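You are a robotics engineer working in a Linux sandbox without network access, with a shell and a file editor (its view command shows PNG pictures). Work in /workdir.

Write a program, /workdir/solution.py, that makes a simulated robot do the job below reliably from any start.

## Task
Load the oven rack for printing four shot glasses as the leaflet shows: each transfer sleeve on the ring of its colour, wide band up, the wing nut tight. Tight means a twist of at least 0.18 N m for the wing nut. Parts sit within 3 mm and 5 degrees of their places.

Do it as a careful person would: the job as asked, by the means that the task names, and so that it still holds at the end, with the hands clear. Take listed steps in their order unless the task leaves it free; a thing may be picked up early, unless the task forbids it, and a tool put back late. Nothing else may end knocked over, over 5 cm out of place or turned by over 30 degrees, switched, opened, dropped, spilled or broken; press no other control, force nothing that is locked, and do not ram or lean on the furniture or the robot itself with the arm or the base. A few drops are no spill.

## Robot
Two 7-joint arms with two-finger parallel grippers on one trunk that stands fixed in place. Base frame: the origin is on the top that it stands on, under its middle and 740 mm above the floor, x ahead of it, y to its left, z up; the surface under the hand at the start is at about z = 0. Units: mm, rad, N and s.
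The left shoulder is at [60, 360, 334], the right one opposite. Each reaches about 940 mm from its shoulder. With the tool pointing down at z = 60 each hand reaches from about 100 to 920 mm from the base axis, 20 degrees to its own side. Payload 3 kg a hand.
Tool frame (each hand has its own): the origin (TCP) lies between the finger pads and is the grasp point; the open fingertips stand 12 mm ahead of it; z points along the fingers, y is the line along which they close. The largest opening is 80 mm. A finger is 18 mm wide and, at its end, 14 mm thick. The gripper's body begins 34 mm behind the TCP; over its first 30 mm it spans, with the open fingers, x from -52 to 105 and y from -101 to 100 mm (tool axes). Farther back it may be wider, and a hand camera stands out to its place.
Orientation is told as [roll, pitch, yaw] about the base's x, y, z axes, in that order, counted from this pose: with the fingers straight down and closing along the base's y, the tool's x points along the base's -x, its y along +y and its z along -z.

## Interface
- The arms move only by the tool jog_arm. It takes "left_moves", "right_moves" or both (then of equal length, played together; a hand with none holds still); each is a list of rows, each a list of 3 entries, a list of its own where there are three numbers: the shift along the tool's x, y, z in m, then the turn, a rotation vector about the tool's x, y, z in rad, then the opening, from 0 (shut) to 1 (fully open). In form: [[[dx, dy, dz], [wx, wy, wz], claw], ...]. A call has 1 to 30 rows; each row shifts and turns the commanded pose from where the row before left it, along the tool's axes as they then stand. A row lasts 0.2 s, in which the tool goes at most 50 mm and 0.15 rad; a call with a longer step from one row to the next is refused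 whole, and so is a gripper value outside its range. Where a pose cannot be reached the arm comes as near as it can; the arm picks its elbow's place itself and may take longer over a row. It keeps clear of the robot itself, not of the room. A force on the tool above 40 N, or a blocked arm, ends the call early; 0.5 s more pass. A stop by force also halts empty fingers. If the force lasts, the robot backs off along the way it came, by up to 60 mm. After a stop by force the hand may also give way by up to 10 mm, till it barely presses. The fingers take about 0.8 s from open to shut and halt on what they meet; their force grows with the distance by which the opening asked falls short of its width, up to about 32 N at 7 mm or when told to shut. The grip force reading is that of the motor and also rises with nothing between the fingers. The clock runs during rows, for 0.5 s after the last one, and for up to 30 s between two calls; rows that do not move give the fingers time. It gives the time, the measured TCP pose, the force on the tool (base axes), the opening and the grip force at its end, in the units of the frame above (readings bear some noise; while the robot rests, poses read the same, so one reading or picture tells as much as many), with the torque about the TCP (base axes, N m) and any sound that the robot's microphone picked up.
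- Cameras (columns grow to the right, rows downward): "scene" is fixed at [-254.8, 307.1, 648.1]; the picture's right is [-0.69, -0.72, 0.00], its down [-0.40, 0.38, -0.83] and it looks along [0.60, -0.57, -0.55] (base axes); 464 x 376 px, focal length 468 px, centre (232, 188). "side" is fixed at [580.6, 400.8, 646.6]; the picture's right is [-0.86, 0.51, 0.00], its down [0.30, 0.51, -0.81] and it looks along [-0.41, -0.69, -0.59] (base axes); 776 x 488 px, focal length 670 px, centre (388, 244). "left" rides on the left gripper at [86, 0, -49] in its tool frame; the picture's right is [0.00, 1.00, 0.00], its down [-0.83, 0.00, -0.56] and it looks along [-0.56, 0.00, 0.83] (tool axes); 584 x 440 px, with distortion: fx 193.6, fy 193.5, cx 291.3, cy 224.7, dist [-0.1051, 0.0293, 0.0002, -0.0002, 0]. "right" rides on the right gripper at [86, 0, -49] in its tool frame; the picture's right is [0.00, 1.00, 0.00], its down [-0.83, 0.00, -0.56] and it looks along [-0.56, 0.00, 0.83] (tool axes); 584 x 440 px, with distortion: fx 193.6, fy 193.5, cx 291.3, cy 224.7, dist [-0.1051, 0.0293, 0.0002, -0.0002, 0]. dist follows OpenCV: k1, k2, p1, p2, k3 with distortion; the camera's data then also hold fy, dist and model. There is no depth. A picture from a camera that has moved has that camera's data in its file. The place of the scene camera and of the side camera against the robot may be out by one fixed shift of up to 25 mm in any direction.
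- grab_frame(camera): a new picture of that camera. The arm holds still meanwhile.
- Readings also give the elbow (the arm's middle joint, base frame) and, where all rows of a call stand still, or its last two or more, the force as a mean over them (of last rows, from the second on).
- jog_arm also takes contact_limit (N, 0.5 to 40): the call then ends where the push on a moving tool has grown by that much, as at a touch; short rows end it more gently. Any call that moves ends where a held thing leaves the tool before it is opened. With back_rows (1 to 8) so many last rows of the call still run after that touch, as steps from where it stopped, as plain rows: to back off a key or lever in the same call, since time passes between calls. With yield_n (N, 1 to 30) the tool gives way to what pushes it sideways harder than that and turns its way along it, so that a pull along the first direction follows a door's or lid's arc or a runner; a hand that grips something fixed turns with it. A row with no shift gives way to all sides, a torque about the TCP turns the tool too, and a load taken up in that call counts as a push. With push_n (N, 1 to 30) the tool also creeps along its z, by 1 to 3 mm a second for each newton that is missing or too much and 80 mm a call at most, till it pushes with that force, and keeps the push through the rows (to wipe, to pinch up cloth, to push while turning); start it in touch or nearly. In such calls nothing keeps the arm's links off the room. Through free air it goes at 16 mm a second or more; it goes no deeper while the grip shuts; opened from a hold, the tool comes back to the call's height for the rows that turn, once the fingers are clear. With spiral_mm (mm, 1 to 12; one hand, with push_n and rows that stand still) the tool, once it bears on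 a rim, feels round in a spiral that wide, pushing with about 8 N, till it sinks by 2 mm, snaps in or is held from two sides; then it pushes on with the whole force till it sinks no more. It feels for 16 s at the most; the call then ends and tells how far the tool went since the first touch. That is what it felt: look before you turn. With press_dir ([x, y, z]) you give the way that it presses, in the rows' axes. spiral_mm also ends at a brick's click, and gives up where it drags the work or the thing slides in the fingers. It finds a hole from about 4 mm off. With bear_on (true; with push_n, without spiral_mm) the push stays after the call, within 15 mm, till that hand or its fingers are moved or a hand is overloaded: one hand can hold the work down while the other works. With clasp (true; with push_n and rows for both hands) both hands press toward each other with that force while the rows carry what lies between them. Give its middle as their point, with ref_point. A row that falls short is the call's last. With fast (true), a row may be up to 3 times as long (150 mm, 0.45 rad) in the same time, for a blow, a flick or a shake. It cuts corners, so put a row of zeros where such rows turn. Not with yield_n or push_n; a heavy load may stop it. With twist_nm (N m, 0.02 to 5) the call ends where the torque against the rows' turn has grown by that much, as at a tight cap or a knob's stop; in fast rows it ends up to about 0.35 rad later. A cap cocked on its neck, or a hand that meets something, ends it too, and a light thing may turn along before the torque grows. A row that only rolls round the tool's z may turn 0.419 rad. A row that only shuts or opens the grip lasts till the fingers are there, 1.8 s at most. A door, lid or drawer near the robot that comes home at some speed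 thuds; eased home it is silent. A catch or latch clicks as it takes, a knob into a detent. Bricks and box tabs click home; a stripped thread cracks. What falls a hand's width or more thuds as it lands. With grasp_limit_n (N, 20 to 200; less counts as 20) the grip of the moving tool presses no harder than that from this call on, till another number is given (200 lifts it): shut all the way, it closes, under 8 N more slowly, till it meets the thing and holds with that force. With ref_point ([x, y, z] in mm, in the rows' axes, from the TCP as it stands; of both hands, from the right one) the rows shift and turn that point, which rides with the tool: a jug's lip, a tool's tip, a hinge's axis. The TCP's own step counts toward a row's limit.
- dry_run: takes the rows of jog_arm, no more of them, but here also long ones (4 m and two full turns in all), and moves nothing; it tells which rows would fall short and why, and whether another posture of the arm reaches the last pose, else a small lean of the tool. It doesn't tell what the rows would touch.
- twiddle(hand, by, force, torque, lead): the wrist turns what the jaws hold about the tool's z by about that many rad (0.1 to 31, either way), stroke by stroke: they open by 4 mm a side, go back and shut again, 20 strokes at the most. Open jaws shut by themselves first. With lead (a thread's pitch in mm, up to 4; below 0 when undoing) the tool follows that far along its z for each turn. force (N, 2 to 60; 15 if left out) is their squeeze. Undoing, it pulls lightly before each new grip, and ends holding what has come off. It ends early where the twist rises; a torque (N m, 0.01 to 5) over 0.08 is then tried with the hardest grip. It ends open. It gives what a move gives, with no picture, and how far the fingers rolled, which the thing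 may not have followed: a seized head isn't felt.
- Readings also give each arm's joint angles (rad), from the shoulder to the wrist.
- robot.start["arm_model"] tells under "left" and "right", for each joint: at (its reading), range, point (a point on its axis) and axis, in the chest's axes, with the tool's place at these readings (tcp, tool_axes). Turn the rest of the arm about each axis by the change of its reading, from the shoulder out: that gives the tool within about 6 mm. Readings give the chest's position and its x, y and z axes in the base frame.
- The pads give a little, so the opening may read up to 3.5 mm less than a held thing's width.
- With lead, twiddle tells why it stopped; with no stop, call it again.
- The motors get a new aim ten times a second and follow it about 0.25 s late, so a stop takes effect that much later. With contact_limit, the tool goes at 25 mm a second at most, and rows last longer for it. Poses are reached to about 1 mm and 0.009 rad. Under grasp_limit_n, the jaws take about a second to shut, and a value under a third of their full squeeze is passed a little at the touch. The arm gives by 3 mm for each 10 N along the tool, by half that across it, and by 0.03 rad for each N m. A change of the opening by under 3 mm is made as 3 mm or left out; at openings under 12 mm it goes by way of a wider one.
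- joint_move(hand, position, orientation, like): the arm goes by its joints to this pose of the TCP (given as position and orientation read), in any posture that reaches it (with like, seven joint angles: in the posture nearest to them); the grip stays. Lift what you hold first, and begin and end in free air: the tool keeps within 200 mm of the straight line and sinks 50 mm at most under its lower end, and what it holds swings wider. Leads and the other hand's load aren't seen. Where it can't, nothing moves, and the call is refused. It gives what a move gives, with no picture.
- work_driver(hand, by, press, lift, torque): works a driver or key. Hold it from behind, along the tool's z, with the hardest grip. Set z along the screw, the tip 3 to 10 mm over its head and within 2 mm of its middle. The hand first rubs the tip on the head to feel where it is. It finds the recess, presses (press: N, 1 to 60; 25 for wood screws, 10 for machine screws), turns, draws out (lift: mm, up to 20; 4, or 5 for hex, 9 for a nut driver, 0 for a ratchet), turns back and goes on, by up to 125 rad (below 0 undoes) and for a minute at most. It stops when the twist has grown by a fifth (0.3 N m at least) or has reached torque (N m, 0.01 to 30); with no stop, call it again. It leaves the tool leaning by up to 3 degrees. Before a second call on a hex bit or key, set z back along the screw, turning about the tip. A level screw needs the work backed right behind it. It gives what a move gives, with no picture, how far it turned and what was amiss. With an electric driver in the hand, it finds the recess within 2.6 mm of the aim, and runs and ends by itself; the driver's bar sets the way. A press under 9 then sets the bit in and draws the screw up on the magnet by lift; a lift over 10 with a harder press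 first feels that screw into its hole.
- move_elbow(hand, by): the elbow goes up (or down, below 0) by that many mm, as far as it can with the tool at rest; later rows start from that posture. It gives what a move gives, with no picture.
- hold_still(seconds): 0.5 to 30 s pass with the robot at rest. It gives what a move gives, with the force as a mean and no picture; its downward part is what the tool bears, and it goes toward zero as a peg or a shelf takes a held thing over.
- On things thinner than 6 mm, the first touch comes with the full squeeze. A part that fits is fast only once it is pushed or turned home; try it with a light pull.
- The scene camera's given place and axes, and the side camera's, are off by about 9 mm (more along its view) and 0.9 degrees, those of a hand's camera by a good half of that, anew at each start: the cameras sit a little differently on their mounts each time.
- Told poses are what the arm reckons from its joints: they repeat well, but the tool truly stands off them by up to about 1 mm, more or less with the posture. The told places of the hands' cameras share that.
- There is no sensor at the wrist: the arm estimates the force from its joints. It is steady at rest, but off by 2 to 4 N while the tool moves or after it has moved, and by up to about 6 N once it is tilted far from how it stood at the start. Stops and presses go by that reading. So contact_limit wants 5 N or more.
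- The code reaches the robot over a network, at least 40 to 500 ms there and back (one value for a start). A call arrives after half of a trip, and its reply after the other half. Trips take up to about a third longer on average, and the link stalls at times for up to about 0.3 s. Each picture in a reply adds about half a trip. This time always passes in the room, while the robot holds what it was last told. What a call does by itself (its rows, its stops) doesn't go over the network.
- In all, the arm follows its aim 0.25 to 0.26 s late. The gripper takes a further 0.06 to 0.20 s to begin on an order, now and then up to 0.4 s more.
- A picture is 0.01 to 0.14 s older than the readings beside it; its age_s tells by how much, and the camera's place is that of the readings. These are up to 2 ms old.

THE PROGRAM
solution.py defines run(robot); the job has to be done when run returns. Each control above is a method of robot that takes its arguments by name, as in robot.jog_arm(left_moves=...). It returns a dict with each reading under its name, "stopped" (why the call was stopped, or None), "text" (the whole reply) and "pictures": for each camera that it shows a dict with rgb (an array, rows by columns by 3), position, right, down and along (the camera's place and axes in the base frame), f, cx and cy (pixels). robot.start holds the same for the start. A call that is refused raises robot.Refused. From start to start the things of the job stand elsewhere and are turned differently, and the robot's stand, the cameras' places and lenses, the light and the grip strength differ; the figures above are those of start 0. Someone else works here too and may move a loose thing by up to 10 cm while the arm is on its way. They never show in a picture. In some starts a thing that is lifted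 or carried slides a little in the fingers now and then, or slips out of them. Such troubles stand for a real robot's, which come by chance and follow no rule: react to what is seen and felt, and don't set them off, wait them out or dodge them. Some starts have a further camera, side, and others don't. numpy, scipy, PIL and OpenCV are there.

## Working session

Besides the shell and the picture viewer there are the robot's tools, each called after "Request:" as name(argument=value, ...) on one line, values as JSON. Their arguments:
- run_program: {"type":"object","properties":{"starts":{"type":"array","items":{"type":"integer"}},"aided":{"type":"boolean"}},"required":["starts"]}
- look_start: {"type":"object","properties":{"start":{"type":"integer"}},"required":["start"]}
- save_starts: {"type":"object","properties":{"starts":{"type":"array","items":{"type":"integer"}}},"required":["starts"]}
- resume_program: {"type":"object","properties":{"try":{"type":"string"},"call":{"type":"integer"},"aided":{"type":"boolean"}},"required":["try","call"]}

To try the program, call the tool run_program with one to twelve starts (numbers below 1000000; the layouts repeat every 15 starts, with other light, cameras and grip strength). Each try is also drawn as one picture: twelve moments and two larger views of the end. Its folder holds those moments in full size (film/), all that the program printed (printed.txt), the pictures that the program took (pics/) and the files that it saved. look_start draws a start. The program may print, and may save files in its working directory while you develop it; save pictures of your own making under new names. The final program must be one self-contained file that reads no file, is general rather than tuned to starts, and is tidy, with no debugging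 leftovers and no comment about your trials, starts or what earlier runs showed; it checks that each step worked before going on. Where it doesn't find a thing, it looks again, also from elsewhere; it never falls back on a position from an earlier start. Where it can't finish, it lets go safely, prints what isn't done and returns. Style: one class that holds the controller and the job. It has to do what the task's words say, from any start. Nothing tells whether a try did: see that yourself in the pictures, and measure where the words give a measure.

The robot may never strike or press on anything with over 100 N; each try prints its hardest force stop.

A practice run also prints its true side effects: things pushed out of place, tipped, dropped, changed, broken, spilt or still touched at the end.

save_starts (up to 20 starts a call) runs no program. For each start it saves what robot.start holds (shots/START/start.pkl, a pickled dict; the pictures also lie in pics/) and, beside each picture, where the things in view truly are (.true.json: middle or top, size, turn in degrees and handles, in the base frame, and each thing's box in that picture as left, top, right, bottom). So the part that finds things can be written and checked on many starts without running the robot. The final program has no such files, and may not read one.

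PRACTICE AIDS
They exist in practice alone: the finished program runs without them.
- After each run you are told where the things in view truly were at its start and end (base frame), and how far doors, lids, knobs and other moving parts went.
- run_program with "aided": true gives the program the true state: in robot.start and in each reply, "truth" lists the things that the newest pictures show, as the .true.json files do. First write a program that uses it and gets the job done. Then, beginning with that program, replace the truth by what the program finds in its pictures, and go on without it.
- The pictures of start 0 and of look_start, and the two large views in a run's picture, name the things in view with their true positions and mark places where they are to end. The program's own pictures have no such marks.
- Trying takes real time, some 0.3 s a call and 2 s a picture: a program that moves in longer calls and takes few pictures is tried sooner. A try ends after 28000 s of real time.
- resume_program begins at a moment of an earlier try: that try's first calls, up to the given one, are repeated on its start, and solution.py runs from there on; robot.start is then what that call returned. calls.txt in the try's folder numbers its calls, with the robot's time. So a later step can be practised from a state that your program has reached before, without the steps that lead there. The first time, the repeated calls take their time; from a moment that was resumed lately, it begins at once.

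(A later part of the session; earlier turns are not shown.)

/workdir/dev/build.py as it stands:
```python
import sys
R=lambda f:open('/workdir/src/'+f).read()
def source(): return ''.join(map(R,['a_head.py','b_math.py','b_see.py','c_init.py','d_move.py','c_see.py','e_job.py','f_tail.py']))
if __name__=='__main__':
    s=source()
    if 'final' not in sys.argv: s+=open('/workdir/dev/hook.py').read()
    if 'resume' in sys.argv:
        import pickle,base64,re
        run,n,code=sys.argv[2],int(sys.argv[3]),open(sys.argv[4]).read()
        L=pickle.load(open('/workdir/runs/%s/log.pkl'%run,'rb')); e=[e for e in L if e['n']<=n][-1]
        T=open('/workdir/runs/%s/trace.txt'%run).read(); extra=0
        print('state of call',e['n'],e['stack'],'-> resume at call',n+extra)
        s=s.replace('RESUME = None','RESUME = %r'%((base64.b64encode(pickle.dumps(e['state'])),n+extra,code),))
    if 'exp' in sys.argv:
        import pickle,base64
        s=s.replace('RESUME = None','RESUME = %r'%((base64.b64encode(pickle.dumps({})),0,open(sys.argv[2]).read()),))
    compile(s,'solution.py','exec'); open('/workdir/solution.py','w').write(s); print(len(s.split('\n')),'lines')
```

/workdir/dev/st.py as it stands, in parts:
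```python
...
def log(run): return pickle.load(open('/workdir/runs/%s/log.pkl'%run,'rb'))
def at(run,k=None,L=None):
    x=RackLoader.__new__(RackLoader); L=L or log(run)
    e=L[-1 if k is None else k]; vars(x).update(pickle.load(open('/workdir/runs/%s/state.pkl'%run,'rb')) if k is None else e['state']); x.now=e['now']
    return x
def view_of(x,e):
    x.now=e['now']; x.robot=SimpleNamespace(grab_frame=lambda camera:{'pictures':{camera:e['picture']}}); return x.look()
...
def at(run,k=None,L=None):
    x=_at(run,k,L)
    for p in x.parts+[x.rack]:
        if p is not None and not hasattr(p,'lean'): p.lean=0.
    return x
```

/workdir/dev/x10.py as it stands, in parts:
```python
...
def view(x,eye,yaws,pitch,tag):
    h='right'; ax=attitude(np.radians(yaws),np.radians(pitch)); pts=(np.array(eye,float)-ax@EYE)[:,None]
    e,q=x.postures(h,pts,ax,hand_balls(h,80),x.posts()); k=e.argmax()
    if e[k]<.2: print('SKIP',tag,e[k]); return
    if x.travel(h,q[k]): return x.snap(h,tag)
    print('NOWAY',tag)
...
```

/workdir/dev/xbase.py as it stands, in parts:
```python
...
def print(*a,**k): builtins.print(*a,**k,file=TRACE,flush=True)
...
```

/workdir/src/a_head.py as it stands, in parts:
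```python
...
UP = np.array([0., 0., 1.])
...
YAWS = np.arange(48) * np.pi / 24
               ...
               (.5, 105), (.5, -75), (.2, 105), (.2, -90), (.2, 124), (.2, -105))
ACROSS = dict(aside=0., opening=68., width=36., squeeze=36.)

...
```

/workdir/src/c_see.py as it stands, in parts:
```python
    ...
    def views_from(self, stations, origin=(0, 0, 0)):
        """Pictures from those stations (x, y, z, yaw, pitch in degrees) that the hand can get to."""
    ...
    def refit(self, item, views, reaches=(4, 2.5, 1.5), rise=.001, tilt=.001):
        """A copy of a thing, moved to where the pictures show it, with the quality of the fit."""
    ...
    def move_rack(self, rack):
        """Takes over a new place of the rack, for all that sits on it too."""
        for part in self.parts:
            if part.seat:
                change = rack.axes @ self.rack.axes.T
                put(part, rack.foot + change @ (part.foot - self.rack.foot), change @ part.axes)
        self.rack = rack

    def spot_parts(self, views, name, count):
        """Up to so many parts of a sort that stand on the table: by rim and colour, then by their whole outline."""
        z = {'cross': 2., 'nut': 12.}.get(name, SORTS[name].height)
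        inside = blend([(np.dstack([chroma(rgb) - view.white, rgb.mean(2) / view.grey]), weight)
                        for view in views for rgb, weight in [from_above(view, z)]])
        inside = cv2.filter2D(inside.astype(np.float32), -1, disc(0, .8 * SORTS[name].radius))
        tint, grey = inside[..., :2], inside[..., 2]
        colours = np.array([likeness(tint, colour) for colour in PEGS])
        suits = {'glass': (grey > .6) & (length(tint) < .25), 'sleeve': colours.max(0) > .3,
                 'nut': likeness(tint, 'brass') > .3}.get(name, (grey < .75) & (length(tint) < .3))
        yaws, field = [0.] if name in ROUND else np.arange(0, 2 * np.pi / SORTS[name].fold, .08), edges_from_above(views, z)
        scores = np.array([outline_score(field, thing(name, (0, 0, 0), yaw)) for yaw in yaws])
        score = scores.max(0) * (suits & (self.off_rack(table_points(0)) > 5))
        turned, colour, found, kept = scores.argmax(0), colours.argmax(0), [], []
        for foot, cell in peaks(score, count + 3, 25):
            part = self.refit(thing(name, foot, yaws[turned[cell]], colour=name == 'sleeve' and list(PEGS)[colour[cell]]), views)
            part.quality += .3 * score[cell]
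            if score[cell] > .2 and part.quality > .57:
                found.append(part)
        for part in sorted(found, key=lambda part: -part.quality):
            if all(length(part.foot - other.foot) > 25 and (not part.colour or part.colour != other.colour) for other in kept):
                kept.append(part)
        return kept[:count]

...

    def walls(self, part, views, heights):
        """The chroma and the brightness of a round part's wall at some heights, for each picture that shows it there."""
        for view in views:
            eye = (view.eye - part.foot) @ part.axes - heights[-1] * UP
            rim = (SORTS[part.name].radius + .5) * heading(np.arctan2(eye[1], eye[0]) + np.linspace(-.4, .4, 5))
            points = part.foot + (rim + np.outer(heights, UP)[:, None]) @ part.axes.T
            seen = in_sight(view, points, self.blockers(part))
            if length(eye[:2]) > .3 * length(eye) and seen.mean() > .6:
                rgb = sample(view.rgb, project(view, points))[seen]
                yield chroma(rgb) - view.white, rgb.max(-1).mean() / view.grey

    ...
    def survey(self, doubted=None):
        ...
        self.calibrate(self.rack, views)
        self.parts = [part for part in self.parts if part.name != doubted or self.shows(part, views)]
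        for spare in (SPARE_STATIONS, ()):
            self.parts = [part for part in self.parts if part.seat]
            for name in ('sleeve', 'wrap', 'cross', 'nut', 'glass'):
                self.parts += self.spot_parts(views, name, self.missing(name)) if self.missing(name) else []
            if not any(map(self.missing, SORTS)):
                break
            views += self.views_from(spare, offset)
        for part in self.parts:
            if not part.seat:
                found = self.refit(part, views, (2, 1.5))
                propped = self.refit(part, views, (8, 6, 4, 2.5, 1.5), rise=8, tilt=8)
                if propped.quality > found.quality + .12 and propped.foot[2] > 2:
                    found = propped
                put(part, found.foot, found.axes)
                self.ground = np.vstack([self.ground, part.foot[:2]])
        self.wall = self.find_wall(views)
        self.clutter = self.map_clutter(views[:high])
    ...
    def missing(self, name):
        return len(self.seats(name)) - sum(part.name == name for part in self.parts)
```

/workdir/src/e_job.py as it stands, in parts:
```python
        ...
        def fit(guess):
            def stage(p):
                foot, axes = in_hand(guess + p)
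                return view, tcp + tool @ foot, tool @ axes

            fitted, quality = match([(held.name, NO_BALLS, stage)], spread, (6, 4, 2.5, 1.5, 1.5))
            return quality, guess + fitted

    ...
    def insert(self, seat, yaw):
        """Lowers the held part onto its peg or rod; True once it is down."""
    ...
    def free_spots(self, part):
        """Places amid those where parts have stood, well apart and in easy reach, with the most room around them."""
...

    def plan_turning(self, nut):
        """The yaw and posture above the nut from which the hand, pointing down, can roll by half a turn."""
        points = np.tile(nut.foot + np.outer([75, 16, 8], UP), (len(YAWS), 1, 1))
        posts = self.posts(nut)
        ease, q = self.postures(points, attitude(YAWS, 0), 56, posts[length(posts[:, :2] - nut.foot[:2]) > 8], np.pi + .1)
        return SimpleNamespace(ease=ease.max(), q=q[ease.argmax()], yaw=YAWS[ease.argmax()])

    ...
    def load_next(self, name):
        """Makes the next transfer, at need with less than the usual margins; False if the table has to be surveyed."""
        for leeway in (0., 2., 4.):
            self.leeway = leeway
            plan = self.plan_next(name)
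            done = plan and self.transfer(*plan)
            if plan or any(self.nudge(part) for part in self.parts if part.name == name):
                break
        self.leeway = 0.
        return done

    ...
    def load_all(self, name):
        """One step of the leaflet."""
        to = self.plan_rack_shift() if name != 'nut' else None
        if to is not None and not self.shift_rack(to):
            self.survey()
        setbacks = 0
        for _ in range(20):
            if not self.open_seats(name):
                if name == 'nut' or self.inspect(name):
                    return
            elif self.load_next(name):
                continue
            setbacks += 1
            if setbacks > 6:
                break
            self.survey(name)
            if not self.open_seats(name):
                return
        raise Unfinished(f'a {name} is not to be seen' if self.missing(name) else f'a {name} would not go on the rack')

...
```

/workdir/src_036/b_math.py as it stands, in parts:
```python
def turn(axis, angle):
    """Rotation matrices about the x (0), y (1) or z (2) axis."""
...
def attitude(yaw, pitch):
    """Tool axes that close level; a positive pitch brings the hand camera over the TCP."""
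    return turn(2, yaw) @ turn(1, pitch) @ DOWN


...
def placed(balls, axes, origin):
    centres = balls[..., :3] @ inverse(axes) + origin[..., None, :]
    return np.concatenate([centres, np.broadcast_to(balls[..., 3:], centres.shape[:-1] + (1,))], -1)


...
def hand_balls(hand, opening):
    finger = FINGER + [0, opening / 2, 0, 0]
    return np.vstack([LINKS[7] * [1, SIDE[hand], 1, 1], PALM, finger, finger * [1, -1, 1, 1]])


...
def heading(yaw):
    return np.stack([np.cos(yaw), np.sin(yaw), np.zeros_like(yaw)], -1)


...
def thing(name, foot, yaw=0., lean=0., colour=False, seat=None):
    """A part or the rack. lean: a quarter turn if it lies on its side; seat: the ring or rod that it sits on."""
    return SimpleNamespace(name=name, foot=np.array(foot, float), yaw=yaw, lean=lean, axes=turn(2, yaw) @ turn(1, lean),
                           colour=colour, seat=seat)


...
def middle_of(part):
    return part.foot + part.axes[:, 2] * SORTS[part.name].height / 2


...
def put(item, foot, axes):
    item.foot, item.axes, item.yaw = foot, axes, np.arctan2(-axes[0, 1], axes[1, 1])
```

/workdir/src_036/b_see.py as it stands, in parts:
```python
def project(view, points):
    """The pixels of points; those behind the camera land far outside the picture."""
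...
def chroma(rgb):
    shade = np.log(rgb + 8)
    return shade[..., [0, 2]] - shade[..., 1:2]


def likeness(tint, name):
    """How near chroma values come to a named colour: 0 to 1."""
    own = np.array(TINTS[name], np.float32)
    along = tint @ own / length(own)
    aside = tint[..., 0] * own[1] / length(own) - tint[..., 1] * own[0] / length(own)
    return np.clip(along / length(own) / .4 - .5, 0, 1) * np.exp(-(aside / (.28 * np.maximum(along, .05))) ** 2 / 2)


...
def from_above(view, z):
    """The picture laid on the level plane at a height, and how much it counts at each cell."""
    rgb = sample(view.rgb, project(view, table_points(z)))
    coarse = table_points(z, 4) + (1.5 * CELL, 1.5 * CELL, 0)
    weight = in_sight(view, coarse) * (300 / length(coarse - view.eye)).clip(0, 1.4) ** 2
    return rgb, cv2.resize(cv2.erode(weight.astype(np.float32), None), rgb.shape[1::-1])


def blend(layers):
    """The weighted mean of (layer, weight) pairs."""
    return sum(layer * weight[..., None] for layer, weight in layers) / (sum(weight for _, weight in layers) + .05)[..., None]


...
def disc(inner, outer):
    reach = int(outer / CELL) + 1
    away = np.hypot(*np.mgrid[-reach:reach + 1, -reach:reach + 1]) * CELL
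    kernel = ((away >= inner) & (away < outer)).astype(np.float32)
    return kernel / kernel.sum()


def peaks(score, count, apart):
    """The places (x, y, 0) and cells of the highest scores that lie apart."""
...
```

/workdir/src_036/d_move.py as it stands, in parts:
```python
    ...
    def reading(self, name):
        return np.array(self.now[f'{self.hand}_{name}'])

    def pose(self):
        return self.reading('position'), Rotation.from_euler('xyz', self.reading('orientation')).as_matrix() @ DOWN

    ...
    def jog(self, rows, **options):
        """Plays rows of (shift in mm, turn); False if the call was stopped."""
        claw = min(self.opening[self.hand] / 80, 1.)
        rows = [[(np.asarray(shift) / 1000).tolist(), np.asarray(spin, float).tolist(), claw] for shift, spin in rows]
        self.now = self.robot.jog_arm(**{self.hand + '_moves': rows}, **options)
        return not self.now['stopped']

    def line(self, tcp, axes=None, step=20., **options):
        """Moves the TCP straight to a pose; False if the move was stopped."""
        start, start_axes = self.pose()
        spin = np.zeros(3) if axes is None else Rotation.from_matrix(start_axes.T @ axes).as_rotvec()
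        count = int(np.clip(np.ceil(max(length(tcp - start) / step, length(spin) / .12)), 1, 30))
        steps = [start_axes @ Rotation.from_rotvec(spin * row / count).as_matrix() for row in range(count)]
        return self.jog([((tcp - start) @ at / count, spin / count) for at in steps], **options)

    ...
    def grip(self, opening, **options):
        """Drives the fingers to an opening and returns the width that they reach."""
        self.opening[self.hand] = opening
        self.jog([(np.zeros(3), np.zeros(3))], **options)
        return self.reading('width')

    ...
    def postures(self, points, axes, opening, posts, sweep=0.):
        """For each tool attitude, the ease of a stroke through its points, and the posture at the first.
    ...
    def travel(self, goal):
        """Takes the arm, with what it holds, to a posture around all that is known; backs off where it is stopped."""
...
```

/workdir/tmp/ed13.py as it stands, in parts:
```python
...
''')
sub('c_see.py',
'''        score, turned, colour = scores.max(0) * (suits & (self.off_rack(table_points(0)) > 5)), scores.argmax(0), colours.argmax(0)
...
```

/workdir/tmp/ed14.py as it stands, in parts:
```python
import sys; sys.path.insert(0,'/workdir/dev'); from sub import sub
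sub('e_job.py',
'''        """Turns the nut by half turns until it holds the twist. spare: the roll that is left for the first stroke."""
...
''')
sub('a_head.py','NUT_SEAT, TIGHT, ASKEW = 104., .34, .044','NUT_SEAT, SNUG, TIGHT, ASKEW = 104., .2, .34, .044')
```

Request:
run_program(starts=[0,1,3,4,6,7,9,11], aided=true)

```text
start 0: the program ran to its end; ended at 125 s after 64 calls; force stops 0; side effects: none; picture: runs/038_start0/film.png
truly, at the start (base frame, mm): oven rack middle [234.0, -286.0, 59.0], turned -90.0 degrees; white shot glass middle [179.0, -428.0, 40.0], turned -70.0 degrees; sunrise transfer sleeve middle [370.0, -455.0, 37.0], turned -89.0 degrees; silicone wrap middle [223.0, -147.0, 32.0], turned -76.0 degrees; white shot glass middle [292.0, -414.0, 40.0], turned -76.0 degrees; flower transfer sleeve middle [160.0, -494.0, 37.0], turned -84.0 degrees; silicone wrap middle [106.0, -93.0, 32.0], turned -85.0 degrees; white shot glass middle [446.0, -367.0, 40.0], turned -96.0 degrees; mountain transfer sleeve middle [464.0, -524.0, 37.0], turned -86.0 degrees; silicone wrap middle [299.0, -148.0, 32.0], turned -80.0 degrees; white shot glass middle [371.0, -392.0, 40.0], turned -81.0 degrees; wave transfer sleeve middle [302.0, -522.0, 37.0], turned -15.0 degrees; silicone wrap middle [275.0, -54.0, 32.0], turned -96.0 degrees; hold-down cross middle [456.0, -108.0, 8.0], turned -102.0 degrees; wing nut middle [369.0, -242.0, 11.0], turned -18.0 degrees; shipping label middle [412.0, 35.0, 75.0], turned -90.0 degrees
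truly, at the end (base frame, mm): oven rack middle [234.0, -286.0, 59.0], turned -90.0 degrees; white shot glass middle [179.0, -428.0, 40.0], turned -70.0 degrees; sunrise transfer sleeve middle [370.0, -455.0, 37.0], turned -89.0 degrees; silicone wrap middle [223.0, -147.0, 32.0], turned -76.0 degrees; white shot glass middle [292.0, -414.0, 40.0], turned -76.0 degrees; flower transfer sleeve middle [160.0, -494.0, 37.0], turned -84.0 degrees; silicone wrap middle [106.0, -93.0, 32.0], turned -85.0 degrees; white shot glass middle [446.0, -367.0, 40.0], turned -96.0 degrees; mountain transfer sleeve middle [464.0, -524.0, 37.0], turned -86.0 degrees; silicone wrap middle [299.0, -148.0, 32.0], turned -80.0 degrees; white shot glass middle [371.0, -392.0, 40.0], turned -81.0 degrees; wave transfer sleeve middle [302.0, -522.0, 37.0], turned -15.0 degrees; silicone wrap middle [275.0, -54.0, 32.0], turned -96.0 degrees; hold-down cross middle [456.0, -108.0, 8.0], turned -102.0 degrees; wing nut middle [420.0, -232.0, 11.0], turned -163.0 degrees; leaflet middle [635.0, -269.0, 139.0], turned -88.0 degrees

start 1: the program ran to its end; ended at 123 s after 69 calls; force stops 0; side effects: none; picture: runs/038_start1/film.png
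truly, at the start (base frame, mm): oven rack middle [291.0, -398.0, 59.0], turned -94.0 degrees; white shot glass middle [159.0, -516.0, 40.0], turned -101.0 degrees; sunrise transfer sleeve middle [362.0, -618.0, 37.0], turned -89.0 degrees; silicone wrap middle [179.0, -243.0, 32.0], turned -71.0 degrees; white shot glass middle [236.0, -532.0, 40.0], turned -91.0 degrees; silicone wrap middle [209.0, -144.0, 32.0], turned -96.0 degrees; white shot glass middle [436.0, -427.0, 40.0], turned -63.0 degrees; mountain transfer sleeve middle [437.0, -595.0, 37.0], turned -39.0 degrees; silicone wrap middle [299.0, -257.0, 32.0], turned -101.0 degrees; white shot glass middle [454.0, -502.0, 40.0], turned -60.0 degrees; wave transfer sleeve middle [303.0, -536.0, 37.0], turned -28.0 degrees; silicone wrap middle [289.0, -176.0, 32.0], turned -61.0 degrees; hold-down cross middle [426.0, -220.0, 8.0], turned -96.0 degrees; wing nut middle [439.0, -345.0, 11.0], turned 4.0 degrees; leaflet middle [601.0, -415.0, 139.0], turned -92.0 degrees; shipping label middle [412.0, -65.0, 75.0], turned -90.0 degrees
truly, at the end (base frame, mm): oven rack middle [244.0, -390.0, 59.0], turned -92.0 degrees; white shot glass middle [159.0, -516.0, 40.0], turned -101.0 degrees; sunrise transfer sleeve middle [362.0, -618.0, 37.0], turned -89.0 degrees; silicone wrap middle [179.0, -243.0, 32.0], turned -71.0 degrees; white shot glass middle [236.0, -532.0, 40.0], turned -91.0 degrees; silicone wrap middle [209.0, -144.0, 32.0], turned -96.0 degrees; white shot glass middle [436.0, -427.0, 40.0], turned -63.0 degrees; mountain transfer sleeve middle [437.0, -595.0, 37.0], turned -39.0 degrees; silicone wrap middle [299.0, -257.0, 32.0], turned -101.0 degrees; white shot glass middle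 [454.0, -502.0, 40.0], turned -60.0 degrees; wave transfer sleeve middle [303.0, -536.0, 37.0], turned -28.0 degrees; silicone wrap middle [289.0, -176.0, 32.0], turned -61.0 degrees; hold-down cross middle [426.0, -220.0, 8.0], turned -96.0 degrees; wing nut middle [399.0, -321.0, 9.0], turned 158.0 degrees; shipping label middle [412.0, -65.0, 75.0], turned -90.0 degrees; shot glass box middle [298.0, -50.0, 23.0], turned -88.0 degrees

start 3: the program ran to its end; ended at 169 s after 104 calls; force stops 0; side effects: none; picture: runs/038_start3/film.png
truly, at the start (base frame, mm): oven rack middle [261.0, -397.0, 59.0], turned -90.0 degrees; white shot glass middle [131.0, -512.0, 40.0], turned -127.0 degrees; sunrise transfer sleeve middle [359.0, -591.0, 37.0], turned -79.0 degrees; silicone wrap middle [229.0, -237.0, 32.0], turned -90.0 degrees; white shot glass middle [383.0, -430.0, 40.0], turned -91.0 degrees; flower transfer sleeve middle [209.0, -601.0, 37.0], turned -93.0 degrees; silicone wrap middle [117.0, -171.0, 32.0], turned -60.0 degrees; white shot glass middle [466.0, -409.0, 40.0], turned -71.0 degrees; mountain transfer sleeve middle [452.0, -551.0, 37.0], turned -60.0 degrees; silicone wrap middle [317.0, -263.0, 32.0], turned -82.0 degrees; white shot glass middle [450.0, -477.0, 40.0], turned -73.0 degrees; wave transfer sleeve middle [277.0, -615.0, 37.0], turned -49.0 degrees; silicone wrap middle [287.0, -151.0, 32.0], turned -73.0 degrees; hold-down cross middle [435.0, -229.0, 8.0], turned -83.0 degrees; wing nut middle [451.0, -331.0, 11.0], turned -10.0 degrees; shipping label middle [412.0, -65.0, 75.0], turned -90.0 degrees
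truly, at the end (base frame, mm): oven rack middle [261.0, -397.0, 59.0], turned -90.0 degrees; white shot glass middle [131.0, -512.0, 40.0], turned -127.0 degrees; sunrise transfer sleeve middle [359.0, -591.0, 37.0], turned -79.0 degrees; silicone wrap middle [229.0, -237.0, 32.0], turned -90.0 degrees; white shot glass middle [383.0, -430.0, 40.0], turned -91.0 degrees; flower transfer sleeve middle [209.0, -601.0, 37.0], turned -93.0 degrees; silicone wrap middle [117.0, -171.0, 32.0], turned -60.0 degrees; white shot glass middle [466.0, -409.0, 40.0], turned -71.0 degrees; mountain transfer sleeve middle [452.0, -551.0, 37.0], turned -60.0 degrees; silicone wrap middle [317.0, -263.0, 32.0], turned -82.0 degrees; white shot glass middle [450.0, -477.0, 40.0], turned -73.0 degrees; wave transfer sleeve middle [277.0, -615.0, 37.0], turned -49.0 degrees; silicone wrap middle [287.0, -151.0, 32.0], turned -73.0 degrees; hold-down cross middle [435.0, -229.0, 8.0], turned -83.0 degrees; wing nut middle [397.0, -312.0, 9.0], turned 158.0 degrees; shipping label middle [412.0, -65.0, 75.0], turned -90.0 degrees

start 4: the program ran to its end; ended at 176 s after 104 calls; force stops 0; side effects: none; picture: runs/038_start4/film.png
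truly, at the start (base frame, mm): oven rack middle [269.0, -400.0, 59.0], turned -92.0 degrees; white shot glass middle [128.0, -497.0, 40.0], turned -79.0 degrees; sunrise transfer sleeve middle [359.0, -607.0, 37.0], turned -94.0 degrees; silicone wrap middle [179.0, -263.0, 32.0], turned -100.0 degrees; white shot glass middle [286.0, -529.0, 40.0], turned -88.0 degrees; flower transfer sleeve middle [182.0, -627.0, 37.0], turned -102.0 degrees; silicone wrap middle [157.0, -143.0, 32.0], turned -91.0 degrees; white shot glass middle [407.0, -419.0, 40.0], turned -115.0 degrees; mountain transfer sleeve middle [449.0, -632.0, 37.0], turned -52.0 degrees; silicone wrap middle [277.0, -240.0, 32.0], turned -84.0 degrees; white shot glass middle [423.0, -515.0, 40.0], turned -64.0 degrees; wave transfer sleeve middle [347.0, -531.0, 37.0], turned -15.0 degrees; silicone wrap middle [268.0, -150.0, 32.0], turned -83.0 degrees; hold-down cross middle [422.0, -206.0, 8.0], turned -87.0 degrees; wing nut middle [445.0, -322.0, 11.0], turned -28.0 degrees; shipping label middle [412.0, -65.0, 75.0], turned -90.0 degrees
truly, at the end (base frame, mm): oven rack middle [269.0, -400.0, 59.0], turned -92.0 degrees; white shot glass middle [128.0, -497.0, 40.0], turned -79.0 degrees; sunrise transfer sleeve middle [359.0, -607.0, 37.0], turned -94.0 degrees; silicone wrap middle [179.0, -263.0, 32.0], turned -100.0 degrees; white shot glass middle [286.0, -529.0, 40.0], turned -88.0 degrees; flower transfer sleeve middle [182.0, -627.0, 37.0], turned -102.0 degrees; silicone wrap middle [157.0, -143.0, 32.0], turned -91.0 degrees; white shot glass middle [407.0, -419.0, 40.0], turned -115.0 degrees; mountain transfer sleeve middle [449.0, -632.0, 37.0], turned -52.0 degrees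; silicone wrap middle [277.0, -240.0, 32.0], turned -84.0 degrees; white shot glass middle [423.0, -515.0, 40.0], turned -64.0 degrees; wave transfer sleeve middle [347.0, -531.0, 37.0], turned -15.0 degrees; silicone wrap middle [268.0, -150.0, 32.0], turned -83.0 degrees; hold-down cross middle [422.0, -206.0, 8.0], turned -87.0 degrees; wing nut middle [394.0, -286.0, 9.0], turned 135.0 degrees; shipping label middle [412.0, -65.0, 75.0], turned -90.0 degrees

start 6: the program ran to its end; ended at 118 s after 72 calls; force stops 0; side effects: none; picture: runs/038_start6/film.png
truly, at the start (base frame, mm): oven rack middle [237.0, -397.0, 59.0], turned -85.0 degrees; white shot glass middle [224.0, -534.0, 40.0], turned -97.0 degrees; sunrise transfer sleeve middle [365.0, -624.0, 37.0], turned -108.0 degrees; silicone wrap middle [176.0, -252.0, 32.0], turned -97.0 degrees; white shot glass middle [294.0, -531.0, 40.0], turned -83.0 degrees; silicone wrap middle [234.0, -159.0, 32.0], turned -95.0 degrees; white shot glass middle [403.0, -406.0, 40.0], turned -85.0 degrees; mountain transfer sleeve middle [450.0, -617.0, 37.0], turned -38.0 degrees; silicone wrap middle [266.0, -240.0, 32.0], turned -107.0 degrees; white shot glass middle [394.0, -498.0, 40.0], turned -88.0 degrees; wave transfer sleeve middle [260.0, -609.0, 37.0], turned -50.0 degrees; silicone wrap middle [305.0, -165.0, 32.0], turned -90.0 degrees; hold-down cross middle [414.0, -226.0, 8.0], turned -96.0 degrees; wing nut middle [445.0, -345.0, 11.0], turned -17.0 degrees; leaflet middle [595.0, -361.0, 139.0], turned -87.0 degrees; shipping label middle [412.0, -65.0, 75.0], turned -90.0 degrees
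truly, at the end (base frame, mm): oven rack middle [237.0, -397.0, 59.0], turned -85.0 degrees; white shot glass middle [224.0, -534.0, 40.0], turned -97.0 degrees; sunrise transfer sleeve middle [365.0, -624.0, 37.0], turned -108.0 degrees; silicone wrap middle [176.0, -252.0, 32.0], turned -97.0 degrees; white shot glass middle [294.0, -531.0, 40.0], turned -83.0 degrees; flower transfer sleeve middle [156.0, -561.0, 37.0], turned -49.0 degrees; silicone wrap middle [234.0, -159.0, 32.0], turned -95.0 degrees; white shot glass middle [403.0, -406.0, 40.0], turned -85.0 degrees; mountain transfer sleeve middle [450.0, -617.0, 37.0], turned -38.0 degrees; silicone wrap middle [266.0, -240.0, 32.0], turned -107.0 degrees; white shot glass middle [394.0, -498.0, 40.0], turned -88.0 degrees; wave transfer sleeve middle [260.0, -609.0, 37.0], turned -50.0 degrees; silicone wrap middle [305.0, -165.0, 32.0], turned -90.0 degrees; hold-down cross middle [414.0, -226.0, 8.0], turned -96.0 degrees; wing nut middle [396.0, -306.0, 9.0], turned 149.0 degrees; shot glass box middle [298.0, -50.0, 23.0], turned -88.0 degrees

start 7: the program ran to its end; ended at 214 s after 103 calls; force stops 0; side effects: none; picture: runs/038_start7/film.png
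truly, at the start (base frame, mm): oven rack middle [255.0, -291.0, 59.0], turned -81.0 degrees; white shot glass middle [211.0, -423.0, 40.0], turned -88.0 degrees; sunrise transfer sleeve middle [434.0, -406.0, 37.0], turned -114.0 degrees; silicone wrap middle [104.0, -204.0, 32.0], turned -76.0 degrees; white shot glass middle [290.0, -426.0, 40.0], turned -90.0 degrees; flower transfer sleeve middle [181.0, -501.0, 37.0], turned -49.0 degrees; silicone wrap middle [118.0, -63.0, 32.0], turned -85.0 degrees; white shot glass middle [441.0, -341.0, 40.0], turned -79.0 degrees; mountain transfer sleeve middle [371.0, -494.0, 37.0], turned -80.0 degrees; silicone wrap middle [346.0, -138.0, 32.0], turned -78.0 degrees; white shot glass middle [509.0, -333.0, 40.0], turned -90.0 degrees; wave transfer sleeve middle [265.0, -536.0, 37.0], turned -31.0 degrees; silicone wrap middle [250.0, -89.0, 32.0], turned -108.0 degrees; hold-down cross middle [461.0, -130.0, 8.0], turned -85.0 degrees; wing nut middle [424.0, -261.0, 11.0], turned -49.0 degrees; leaflet middle [628.0, -232.0, 139.0], turned -90.0 degrees
truly, at the end (base frame, mm): oven rack middle [255.0, -291.0, 59.0], turned -81.0 degrees; white shot glass middle [211.0, -423.0, 40.0], turned -88.0 degrees; sunrise transfer sleeve middle [434.0, -406.0, 37.0], turned -114.0 degrees; silicone wrap middle [104.0, -204.0, 32.0], turned -76.0 degrees; white shot glass middle [290.0, -426.0, 40.0], turned -90.0 degrees; flower transfer sleeve middle [181.0, -501.0, 37.0], turned -49.0 degrees; silicone wrap middle [118.0, -63.0, 32.0], turned -85.0 degrees; white shot glass middle [441.0, -341.0, 40.0], turned -79.0 degrees; mountain transfer sleeve middle [371.0, -494.0, 37.0], turned -80.0 degrees; silicone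 wrap middle [346.0, -138.0, 32.0], turned -78.0 degrees; white shot glass middle [509.0, -333.0, 40.0], turned -90.0 degrees; wave transfer sleeve middle [265.0, -536.0, 37.0], turned -31.0 degrees; silicone wrap middle [250.0, -89.0, 32.0], turned -108.0 degrees; hold-down cross middle [461.0, -130.0, 8.0], turned -85.0 degrees; wing nut middle [398.0, -277.0, 11.0], turned -89.0 degrees; leaflet middle [628.0, -232.0, 139.0], turned -90.0 degrees

start 9: the program ran to its end; ended at 116 s after 69 calls; force stops 0; side effects: none; picture: runs/038_start9/film.png
truly, at the start (base frame, mm): oven rack middle [247.0, -384.0, 59.0], turned -92.0 degrees; white shot glass middle [227.0, -507.0, 40.0], turned -86.0 degrees; sunrise transfer sleeve middle [362.0, -554.0, 37.0], turned -94.0 degrees; silicone wrap middle [226.0, -247.0, 32.0], turned -96.0 degrees; white shot glass middle [299.0, -519.0, 40.0], turned -87.0 degrees; flower transfer sleeve middle [182.0, -594.0, 37.0], turned -54.0 degrees; silicone wrap middle [222.0, -173.0, 32.0], turned -90.0 degrees; white shot glass middle [404.0, -435.0, 40.0], turned -102.0 degrees; mountain transfer sleeve middle [407.0, -626.0, 37.0], turned -72.0 degrees; silicone wrap middle [302.0, -238.0, 32.0], turned -92.0 degrees; white shot glass middle [429.0, -518.0, 40.0], turned -113.0 degrees; wave transfer sleeve middle [265.0, -606.0, 37.0], turned -48.0 degrees; silicone wrap middle [311.0, -141.0, 32.0], turned -87.0 degrees; hold-down cross middle [413.0, -201.0, 8.0], turned -87.0 degrees; wing nut middle [377.0, -328.0, 11.0], turned -32.0 degrees; shipping label middle [412.0, -65.0, 75.0], turned -90.0 degrees
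truly, at the end (base frame, mm): oven rack middle [247.0, -384.0, 59.0], turned -92.0 degrees; white shot glass middle [227.0, -507.0, 40.0], turned -86.0 degrees; sunrise transfer sleeve middle [362.0, -554.0, 37.0], turned -94.0 degrees; silicone wrap middle [226.0, -247.0, 32.0], turned -96.0 degrees; white shot glass middle [299.0, -519.0, 40.0], turned -87.0 degrees; flower transfer sleeve middle [182.0, -594.0, 37.0], turned -54.0 degrees; silicone wrap middle [222.0, -173.0, 32.0], turned -90.0 degrees; white shot glass middle [404.0, -435.0, 40.0], turned -102.0 degrees; mountain transfer sleeve middle [407.0, -626.0, 37.0], turned -72.0 degrees; silicone wrap middle [302.0, -238.0, 32.0], turned -92.0 degrees; white shot glass middle [429.0, -518.0, 40.0], turned -113.0 degrees; wave transfer sleeve middle [265.0, -606.0, 37.0], turned -48.0 degrees; silicone wrap middle [311.0, -141.0, 32.0], turned -87.0 degrees; hold-down cross middle [413.0, -201.0, 8.0], turned -87.0 degrees; wing nut middle [330.0, -308.0, 16.0], turned 150.0 degrees; shot glass box middle [298.0, -50.0, 23.0], turned -88.0 degrees

start 11: the program ran to its end; ended at 121 s after 72 calls; force stops 0; side effects: none; picture: runs/038_start11/film.png
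truly, at the start (base frame, mm): oven rack middle [293.0, -384.0, 59.0], turned -89.0 degrees; white shot glass middle [130.0, -490.0, 40.0], turned -101.0 degrees; sunrise transfer sleeve middle [366.0, -599.0, 37.0], turned -89.0 degrees; silicone wrap middle [150.0, -267.0, 32.0], turned -106.0 degrees; white shot glass middle [248.0, -513.0, 40.0], turned -80.0 degrees; silicone wrap middle [234.0, -191.0, 32.0], turned -78.0 degrees; white shot glass middle [341.0, -525.0, 40.0], turned -89.0 degrees; mountain transfer sleeve middle [443.0, -622.0, 37.0], turned -67.0 degrees; silicone wrap middle [305.0, -248.0, 32.0], turned -90.0 degrees; white shot glass middle [430.0, -510.0, 40.0], turned -112.0 degrees; wave transfer sleeve middle [291.0, -603.0, 37.0], turned -37.0 degrees; silicone wrap middle [322.0, -174.0, 32.0], turned -85.0 degrees; hold-down cross middle [424.0, -225.0, 8.0], turned -87.0 degrees; wing nut middle [443.0, -449.0, 11.0], turned -36.0 degrees; leaflet middle [585.0, -441.0, 139.0], turned -90.0 degrees; shipping label middle [412.0, -65.0, 75.0], turned -90.0 degrees
truly, at the end (base frame, mm): oven rack middle [293.0, -384.0, 59.0], turned -89.0 degrees; white shot glass middle [130.0, -490.0, 40.0], turned -101.0 degrees; sunrise transfer sleeve middle [366.0, -599.0, 37.0], turned -89.0 degrees; silicone wrap middle [150.0, -267.0, 32.0], turned -106.0 degrees; white shot glass middle [248.0, -513.0, 40.0], turned -80.0 degrees; silicone wrap middle [234.0, -191.0, 32.0], turned -78.0 degrees; white shot glass middle [341.0, -525.0, 40.0], turned -89.0 degrees; mountain transfer sleeve middle [443.0, -622.0, 37.0], turned -67.0 degrees; silicone wrap middle [305.0, -248.0, 32.0], turned -90.0 degrees; white shot glass middle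 [430.0, -510.0, 40.0], turned -112.0 degrees; wave transfer sleeve middle [291.0, -603.0, 37.0], turned -37.0 degrees; silicone wrap middle [322.0, -174.0, 32.0], turned -85.0 degrees; hold-down cross middle [424.0, -225.0, 8.0], turned -87.0 degrees; wing nut middle [384.0, -413.0, 15.0], turned 153.0 degrees; shot glass box middle [298.0, -50.0, 23.0], turned -88.0 degrees; shipping label middle [412.0, -65.0, 75.0], turned -90.0 degrees
```

```bash
cd /workdir; for d in runs/038_start*; do echo $d; grep "TRUTH wing" $d/trace.txt | cut -c9-100 | awk '{z=$6+0; if (z<30) print}'; grep STEP $d/trace.txt | awk '{print $1,$2,$NF}' | tr '\n' ' '; grep "< spot_parts.* nut" $d/trace.txt | cut -c1-110; done
```

```text
runs/038_start0
TRUTH wing nut [420.0, -232.0, 11.0] yaw -163.0 tilt 180 [0.0, 22.0]
STEP 0 0  < spot_parts [10] nut 1 = [<nut [ 368.91 -242.64   -0.  ] y162 q0.94>] (9s)
 < spot_parts [11] nut 1 = [<nut [ 426.86 -230.7     0.  ] y17 q0.58>] (14s)
runs/038_start1
TRUTH wing nut [399.0, -321.0, 9.0] yaw 158.0 tilt 90 [-7.0, 24.0]
STEP 0 1  < spot_parts [9] nut 1 = [<nut [ 439.49 -344.77    0.  ] y4 q0.79>] (13s)
 < spot_parts [11] nut 1 = [] (16s)
 < spot_parts [16] nut 1 = [] (13s)
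runs/038_start11
TRUTH wing nut [384.0, -413.0, 15.0] yaw 153.0 tilt 162 [-2.0, 32.0]
STEP 0 1  < spot_parts [9] nut 1 = [<nut [ 443.36 -448.94   -0.  ] y143 q0.80>] (12s)
 < spot_parts [11] nut 1 = [] (13s)
 < spot_parts [16] nut 1 = [] (11s)
runs/038_start3
TRUTH wing nut [397.0, -312.0, 9.0] yaw 158.0 tilt 90 [-7.0, 24.0]
STEP 0 0 STEP 1 1  < spot_parts [9] nut 1 = [<nut [ 450.74 -331.73    0.  ] y170 q0.77>] (7s)
 < spot_parts [11] nut 1 = [<nut [ 451.17 -332.47   -0.  ] y171 q0.77>]
 < spot_parts [11] nut 1 = [] (7s)
 < spot_parts [16] nut 1 = [] (7s)
runs/038_start4
TRUTH wing nut [394.0, -286.0, 9.0] yaw 135.0 tilt 90 [-7.0, 24.0]
STEP 0 0 STEP 1 1  < spot_parts [9] nut 1 = [<nut [ 444.92 -320.7    -0.  ] y151 q0.80>] (11s)
 < spot_parts [11] nut 1 = [<nut [ 445.11 -320.36   -0.  ] y157 q0.82>] (9s)
 < spot_parts [11] nut 1 = [] (5s)
 < spot_parts [16] nut 1 = []
runs/038_start6
TRUTH wing nut [396.0, -306.0, 9.0] yaw 149.0 tilt 90 [-7.0, 24.0]
STEP 0 1  < spot_parts [9] nut 1 = [<nut [ 444.84 -345.14   -0.  ] y164 q0.80>] (12s)
 < spot_parts [11] nut 1 = [] (11s)
 < spot_parts [16] nut 1 = [] (13s)
runs/038_start7
TRUTH wing nut [410.0, -210.0, 11.0] yaw 102.0 tilt 180 [0.0, 22.0]
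TRUTH wing nut [403.0, -279.0, 11.0] yaw -102.0 tilt 0 [0.0, 22.0]
STEP 0 0 STEP 1 0  < spot_parts [10] nut 1 = [<nut [ 424.39 -262.02   -0.  ] y131 q0.81>] (9s)
 < spot_parts [11] nut 1 = [<nut [ 412.71 -210.08   -0.  ] y91 q0.63>]
 < spot_parts [11] nut 1 = [<nut [ 403.56 -279.93   -0.  ] y78 q0.85>] (6s)
runs/038_start9
TRUTH wing nut [330.0, -308.0, 16.0] yaw 150.0 tilt 90 [0.0, 33.0]
STEP 0 1  < spot_parts [9] nut 1 = [<nut [ 376.24 -328.19   -0.  ] y148 q0.78>] (11s)
 < spot_parts [11] nut 1 = [] (11s)
 < spot_parts [16] nut 1 = [] (12s)
```

```bash
cd /workdir; cat > tmp/t46.py <<'E'
exec(open('/workdir/dev/st.py').read())
import re
def last_views(run,skip=0):
    L=log(run); x=at(run)
    ks=[k for k,e in enumerate(L) if 'survey' in e['stack']]
    groups=np.split(ks,np.nonzero(np.diff(ks)>1)[0]+1); g=groups[-1-skip]
    mount=x.mount; views=[]
    for k in g:
        views.append(view_of(x,L[k]))
    tr=[t for k in g for t in L[k]['truth'] if t['name']=='wing nut'][-1]
    return x,views,tr
def spot(self,views):
    layers=[from_above(view,10) for view in views]
    brass=blend([(likeness(chroma(rgb)-view.white,'brass')[...,None].astype(np.float32),weight) for view,(rgb,weight) in zip(views,layers)])[...,0]
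    score=cv2.filter2D(brass,-1,disc(0,14))
    (middle,cell),(m2,c2)=peaks(score,2,40)
    print('  peak',middle,score[cell],m2,score[c2])
    found=[]
    for yaw,lean in product(YAWS[::4],np.radians([0,90,126,170])):
        nut=thing('nut',middle,yaw,lean); nut.axes=nut.axes@turn(2,np.pi/2); nut.foot=middle+10*UP-10*nut.axes[:,2]; nut.lean=1
        found.append(self.refit(nut,views,(6,4,2.5,1.5,1.5),rise=4,tilt=10))
    return sorted(found,key=lambda n:-n.quality)
if __name__=='__main__':
  for s,skip in [(0,0),(1,0),(3,0),(3,1),(4,0),(6,0),(7,0),(7,1),(9,0),(11,0)][int(sys.argv[1])::2]:
    x,views,tr=last_views('038_start%d'%s,skip); x.parts=[p for p in x.parts if p.name!='nut']
    print(s,len(views),tr['centre'],tr['yaw'],tr['tilt']); t=time.time()
    F=spot(x,views); 
    best=F[0]; rival=next(n for n in F if n.axes[:,2]@best.axes[:,2]<.8)
    for n in (best,rival): print('   q%.2f'%n.quality,middle_of(n),'tilt %.0f roll %.0f yaw %.0f'%(np.degrees(np.arccos(n.axes[2,2])),np.degrees(np.arcsin(n.axes[2,0])),np.degrees(np.arctan2(n.axes[1,0],n.axes[0,0]))),'%.0fs'%(time.time()-t))
E
python tmp/t46.py 0 > tmp/a.txt & python tmp/t46.py 1 > tmp/b.txt; wait; cat tmp/a.txt tmp/b.txt
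```

```text
0 11 [420.0, -232.0, 11.0] -163.0 180
  peak [ 422.5 -232.     0. ] 0.67194206 [ 622.  -212.5    0. ] 0.2563758
   q0.68 [ 419.82 -233.26   11.34] tilt 180 roll 0 yaw 18 4s
   q0.53 [ 421.62 -231.96    8.28] tilt 104 roll 13 yaw 0 4s
3 16 [397.0, -312.0, 9.0] 158.0 90
  peak [ 397.  -314.5    0. ] 0.7071181 [ 356.5 -584.5    0. ] 0.41010177
   q0.73 [ 397.34 -313.45    8.42] tilt 93 roll 19 yaw 158 4s
   q0.47 [ 396.9  -315.88   12.24] tilt 19 roll 1 yaw -35 4s
4 16 [394.0, -286.0, 9.0] 135.0 90
  peak [ 394. -286.    0.] 0.67984205 [346.  77.   0.] 0.19047265
   q0.75 [ 393.9  -284.98    8.29] tilt 90 roll -18 yaw 135 3s
   q0.46 [ 391.81 -287.33   12.73] tilt 23 roll -21 yaw -13 3s
7 11 [403.0, -279.0, 11.0] -102.0 0
  peak [ 404.5 -281.5    0. ] 0.6563818 [ 616. -172.    0.] 0.20280363
   q0.72 [ 403.77 -279.87   10.56] tilt 1 roll -0 yaw -102 3s
   q0.55 [ 407.25 -281.34    2.97] tilt 131 roll -9 yaw 66 3s
9 16 [330.0, -308.0, 16.0] 150.0 90
  peak [ 332.5 -305.5    0. ] 0.67989916 [ 364.  -545.5    0. ] 0.28191614
   q0.64 [ 329.68 -306.52   16.58] tilt 93 roll -23 yaw -28 4s
   q0.45 [ 330.53 -305.89   12.9 ] tilt 163 roll -11 yaw -37 4s
1 16 [399.0, -321.0, 9.0] 158.0 90
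  peak [ 397.  -320.5    0. ] 0.67563754 [ 361.  -611.5    0. ] 0.45520115
   q0.78 [ 398.59 -321.17    7.8 ] tilt 91 roll -19 yaw -22 4s
   q0.55 [ 398.53 -323.23   11.69] tilt 139 roll -14 yaw -23 4s
3 11 [452.0, -331.0, 11.0] -9.0 0
  peak [ 449.5 -332.5    0. ] 0.65564585 [ 356.5 -584.5    0. ] 0.439107
   q0.66 [ 451.63 -332.06   10.21] tilt 1 roll -1 yaw -9 3s
   q0.49 [ 453.57 -329.63    7.38] tilt 91 roll 6 yaw -171 3s
6 16 [396.0, -306.0, 9.0] 149.0 90
  peak [ 397. -307.    0.] 0.6839041 [ 370.  -617.5    0. ] 0.3640489
   q0.71 [ 396.93 -305.81    8.19] tilt 92 roll 20 yaw 151 4s
   q0.45 [ 401.51 -305.15    7.11] tilt 104 roll 24 yaw -173 4s
7 11 [410.0, -210.0, 11.0] 102.0 180
  peak [ 413.5 -208.     0. ] 0.640097 [ 616. -172.    0.] 0.19634649
   q0.74 [ 411.28 -210.35   10.41] tilt 177 roll 1 yaw -78 3s
   q0.64 [ 411.18 -210.54   20.3 ] tilt 1 roll -0 yaw -92 3s
11 16 [384.0, -413.0, 15.0] 153.0 162
  peak [ 386.5 -415.     0. ] 0.62641346 [617.5  78.5   0. ] 0.20708573
   q0.76 [ 383.75 -413.41   14.86] tilt 164 roll -14 yaw -27 4s
   q0.48 [ 383.94 -414.66   12.58] tilt 11 roll -6 yaw 155 4s
```

```bash
cd /workdir; grep -h "< spot_parts.* nut" runs/03[1-5]*/trace.txt | grep -o "q[01]\.[0-9]*" | sort | head -12 | tr '\n' ' '; cat > tmp/ed15.py <<'E'
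import sys; sys.path.insert(0,'/workdir/dev'); from sub import sub
sub('c_see.py',
'''            if score[cell] > .2 and part.quality > .57:
''','''            if score[cell] > .2 and part.quality > (.7 if name == 'nut' else .57):
''',
'''    def walls(self, part, views, heights):
''','''    def spot_tipped_nut(self, views):
        """The nut in whatever way it has come to lie, if it is there."""
        brass = blend([(likeness(chroma(rgb) - view.white, 'brass')[..., None], weight)
                       for view in views for rgb, weight in [from_above(view, 10)]])
        found = []
        for middle, _ in peaks(cv2.filter2D(brass[..., 0], -1, disc(0, 14)), 2, 40):
            for yaw, lean in product(YAWS[::4], np.radians([0, 90, 126, 170])):
                nut = thing('nut', middle, yaw, lean)
                put(nut, middle + 10 * (UP - nut.axes[:, 2]), nut.axes @ turn(2, np.pi / 2))
                found.append(self.refit(nut, views, (6, 4, 2.5, 1.5, 1.5), rise=4, tilt=10))
        nut = max(found, key=lambda fit: fit.quality)
        nut.lean = np.arccos(nut.axes[2, 2]) if nut.axes[2, 2] < .85 else 0.
        return [nut] if nut.quality > .52 else []

    def walls(self, part, views, heights):
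''',
'''            views += self.views_from(spare, offset)
''','''            views += self.views_from(spare, offset)
        self.parts += self.spot_tipped_nut(views) if self.missing('nut') else []
''')
sub('e_job.py',
'''    def plan_turning(self, nut):
''','''    def right_nut(self, nut):
        """Takes a tipped nut by the tips of its wings and sets it down nearer to upright, or at least better turned."""
        posts, wings = self.posts(nut), nut.axes[:, 0]
        yaw = np.arctan2(-wings[0], wings[1])
        yaw += np.pi * (nut.axes[:, 2] @ heading(yaw) < 0)
        pivot = nut.foot + 16 * nut.axes[:, 2] - 20 * abs(wings[2]) * UP
        spot = [*self.free_spots(nut), pivot][0]

        def ways(floor, yaws, pitch):
            axes = attitude(yaws, np.radians(pitch))
            balls = placed(hand_balls(self.hand, 60), axes[0], np.zeros(3))
            tcp = floor + (3 - (balls[:, 2] - balls[:, 3]).min()) * UP
            ease, q = self.postures(np.tile([tcp + 130 * UP, tcp], (len(yaws), 1, 1)), axes, 60, posts)
            return [SimpleNamespace(tcp=tcp, axes=axes[k], ease=ease[k], q=q[k]) for k in range(len(yaws))]

        for backward, before, after in RIGHTINGS:
            pick, = ways(pivot, [yaw + np.pi * backward], before)
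            if pick.ease < .1:
                continue
            pairs = zip(ways(spot, YAWS, after), ways(spot, YAWS + np.pi * (1 - backward), RIGHTINGS[0][1]))
            place, _ = max(pairs, key=lambda pair: min(pair[0].ease, .5) + .3 * np.clip(pair[1].ease, 0, 1))
            if place.ease > .1 and self.travel(pick.q):
                break
        else:
            return
        self.grip(60)
        if self.line(pick.tcp + 25 * UP, pick.axes) and self.line(pick.tcp, pick.axes, contact_limit=7):
            for opening in (60, 0):
                self.opening[self.hand] = opening
                self.jog([(np.zeros(3), np.zeros(3))] * 7, push_n=6)
        self.line(self.pose()[0] + 130 * UP)
        if 10 < self.reading('width') < 50 and self.travel(place.q):
            self.line(place.tcp, place.axes, contact_limit=6)
            self.grip(60)
            self.line(place.tcp + 130 * UP)

    def plan_turning(self, nut):
''',
'''        for leeway in (0., 2., 4.):
''','''        if name == 'nut' and self.parts[-1].lean:
            self.right_nut(self.parts[-1])
            return False
        for leeway in (0., 2., 4.):
''',
'setbacks > 6','setbacks > 7')
sub('e_job.py','''        if name == 'nut' and self.parts[-1].lean:
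            self.right_nut(self.parts[-1])
            return False
''','''        for part in self.parts:
            if part.lean and part.name == name == 'nut':
                self.right_nut(part)
                return False
''')
sub('a_head.py','''ACROSS = dict(''','''# Ways to turn a tipped nut: whether the hand faces against its lean, and the tool's pitch at taking and at setting down.
RIGHTINGS = ((1, -10, 58), (1, -20, 50), (0, 32, -36), (1, 8, 66), (1, 15, 15), (0, 15, 15), (1, 34, 34), (0, 34, 34))
ACROSS = dict(''')
E
python tmp/ed15.py
cat > tmp/t47.py <<'E'
exec(open('/workdir/dev/st.py').read())
run='036_start12'
L=log(run); x=at(run)
ks=[k for k,e in enumerate(L) if 'survey' in e['stack']]
g=np.split(ks,np.nonzero(np.diff(ks)>1)[0]+1)[-1]
views=[view_of(x,L[k]) for k in g]
print(len(views),[(p.name,p.foot.round(),p.seat) for p in x.parts if p.name=='glass'],x.rack.foot,[t['centre'] for k in g[:1] for t in L[k]['truth'] if 'glass' in t['name']])
out=[]
for v in views:
    u=project(v,np.array([[274,-481,26.]]))[0].astype(int)
    im=cv2.copyMakeBorder(v.rgb.astype(np.uint8)[...,::-1],200,200,200,200,0)[u[1]+140:u[1]+260,u[0]+140:u[0]+260]
    out.append(cv2.resize(im,(240,240),interpolation=cv2.INTER_CUBIC) if im.size else np.zeros((240,240,3),np.uint8))
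out+=[out[0]*0]*4
cv2.imwrite('/workdir/tmp/o.png',np.vstack([np.hstack(out[k:k+5]) for k in range(0,15,5)]))
E
python tmp/t47.py
```

```text
q0.51 q0.55 q0.56 q0.56 q0.56 q0.57 q0.57 q0.57 q0.58 q0.59 q0.59 q0.60 90 [('glass', array([ 244., -346.,    9.]), 'orange'), ('glass', array([ 239., -432.,    9.]), 'pink'), ('glass', array([ 328., -350.,    8.]), 'blue')] [ 283.8  -390.87    1.12] [[239.0, -432.0, 48.0], [274.0, -481.0, 26.0], [330.0, -350.0, 48.0], [244.0, -346.0, 48.0]]
```

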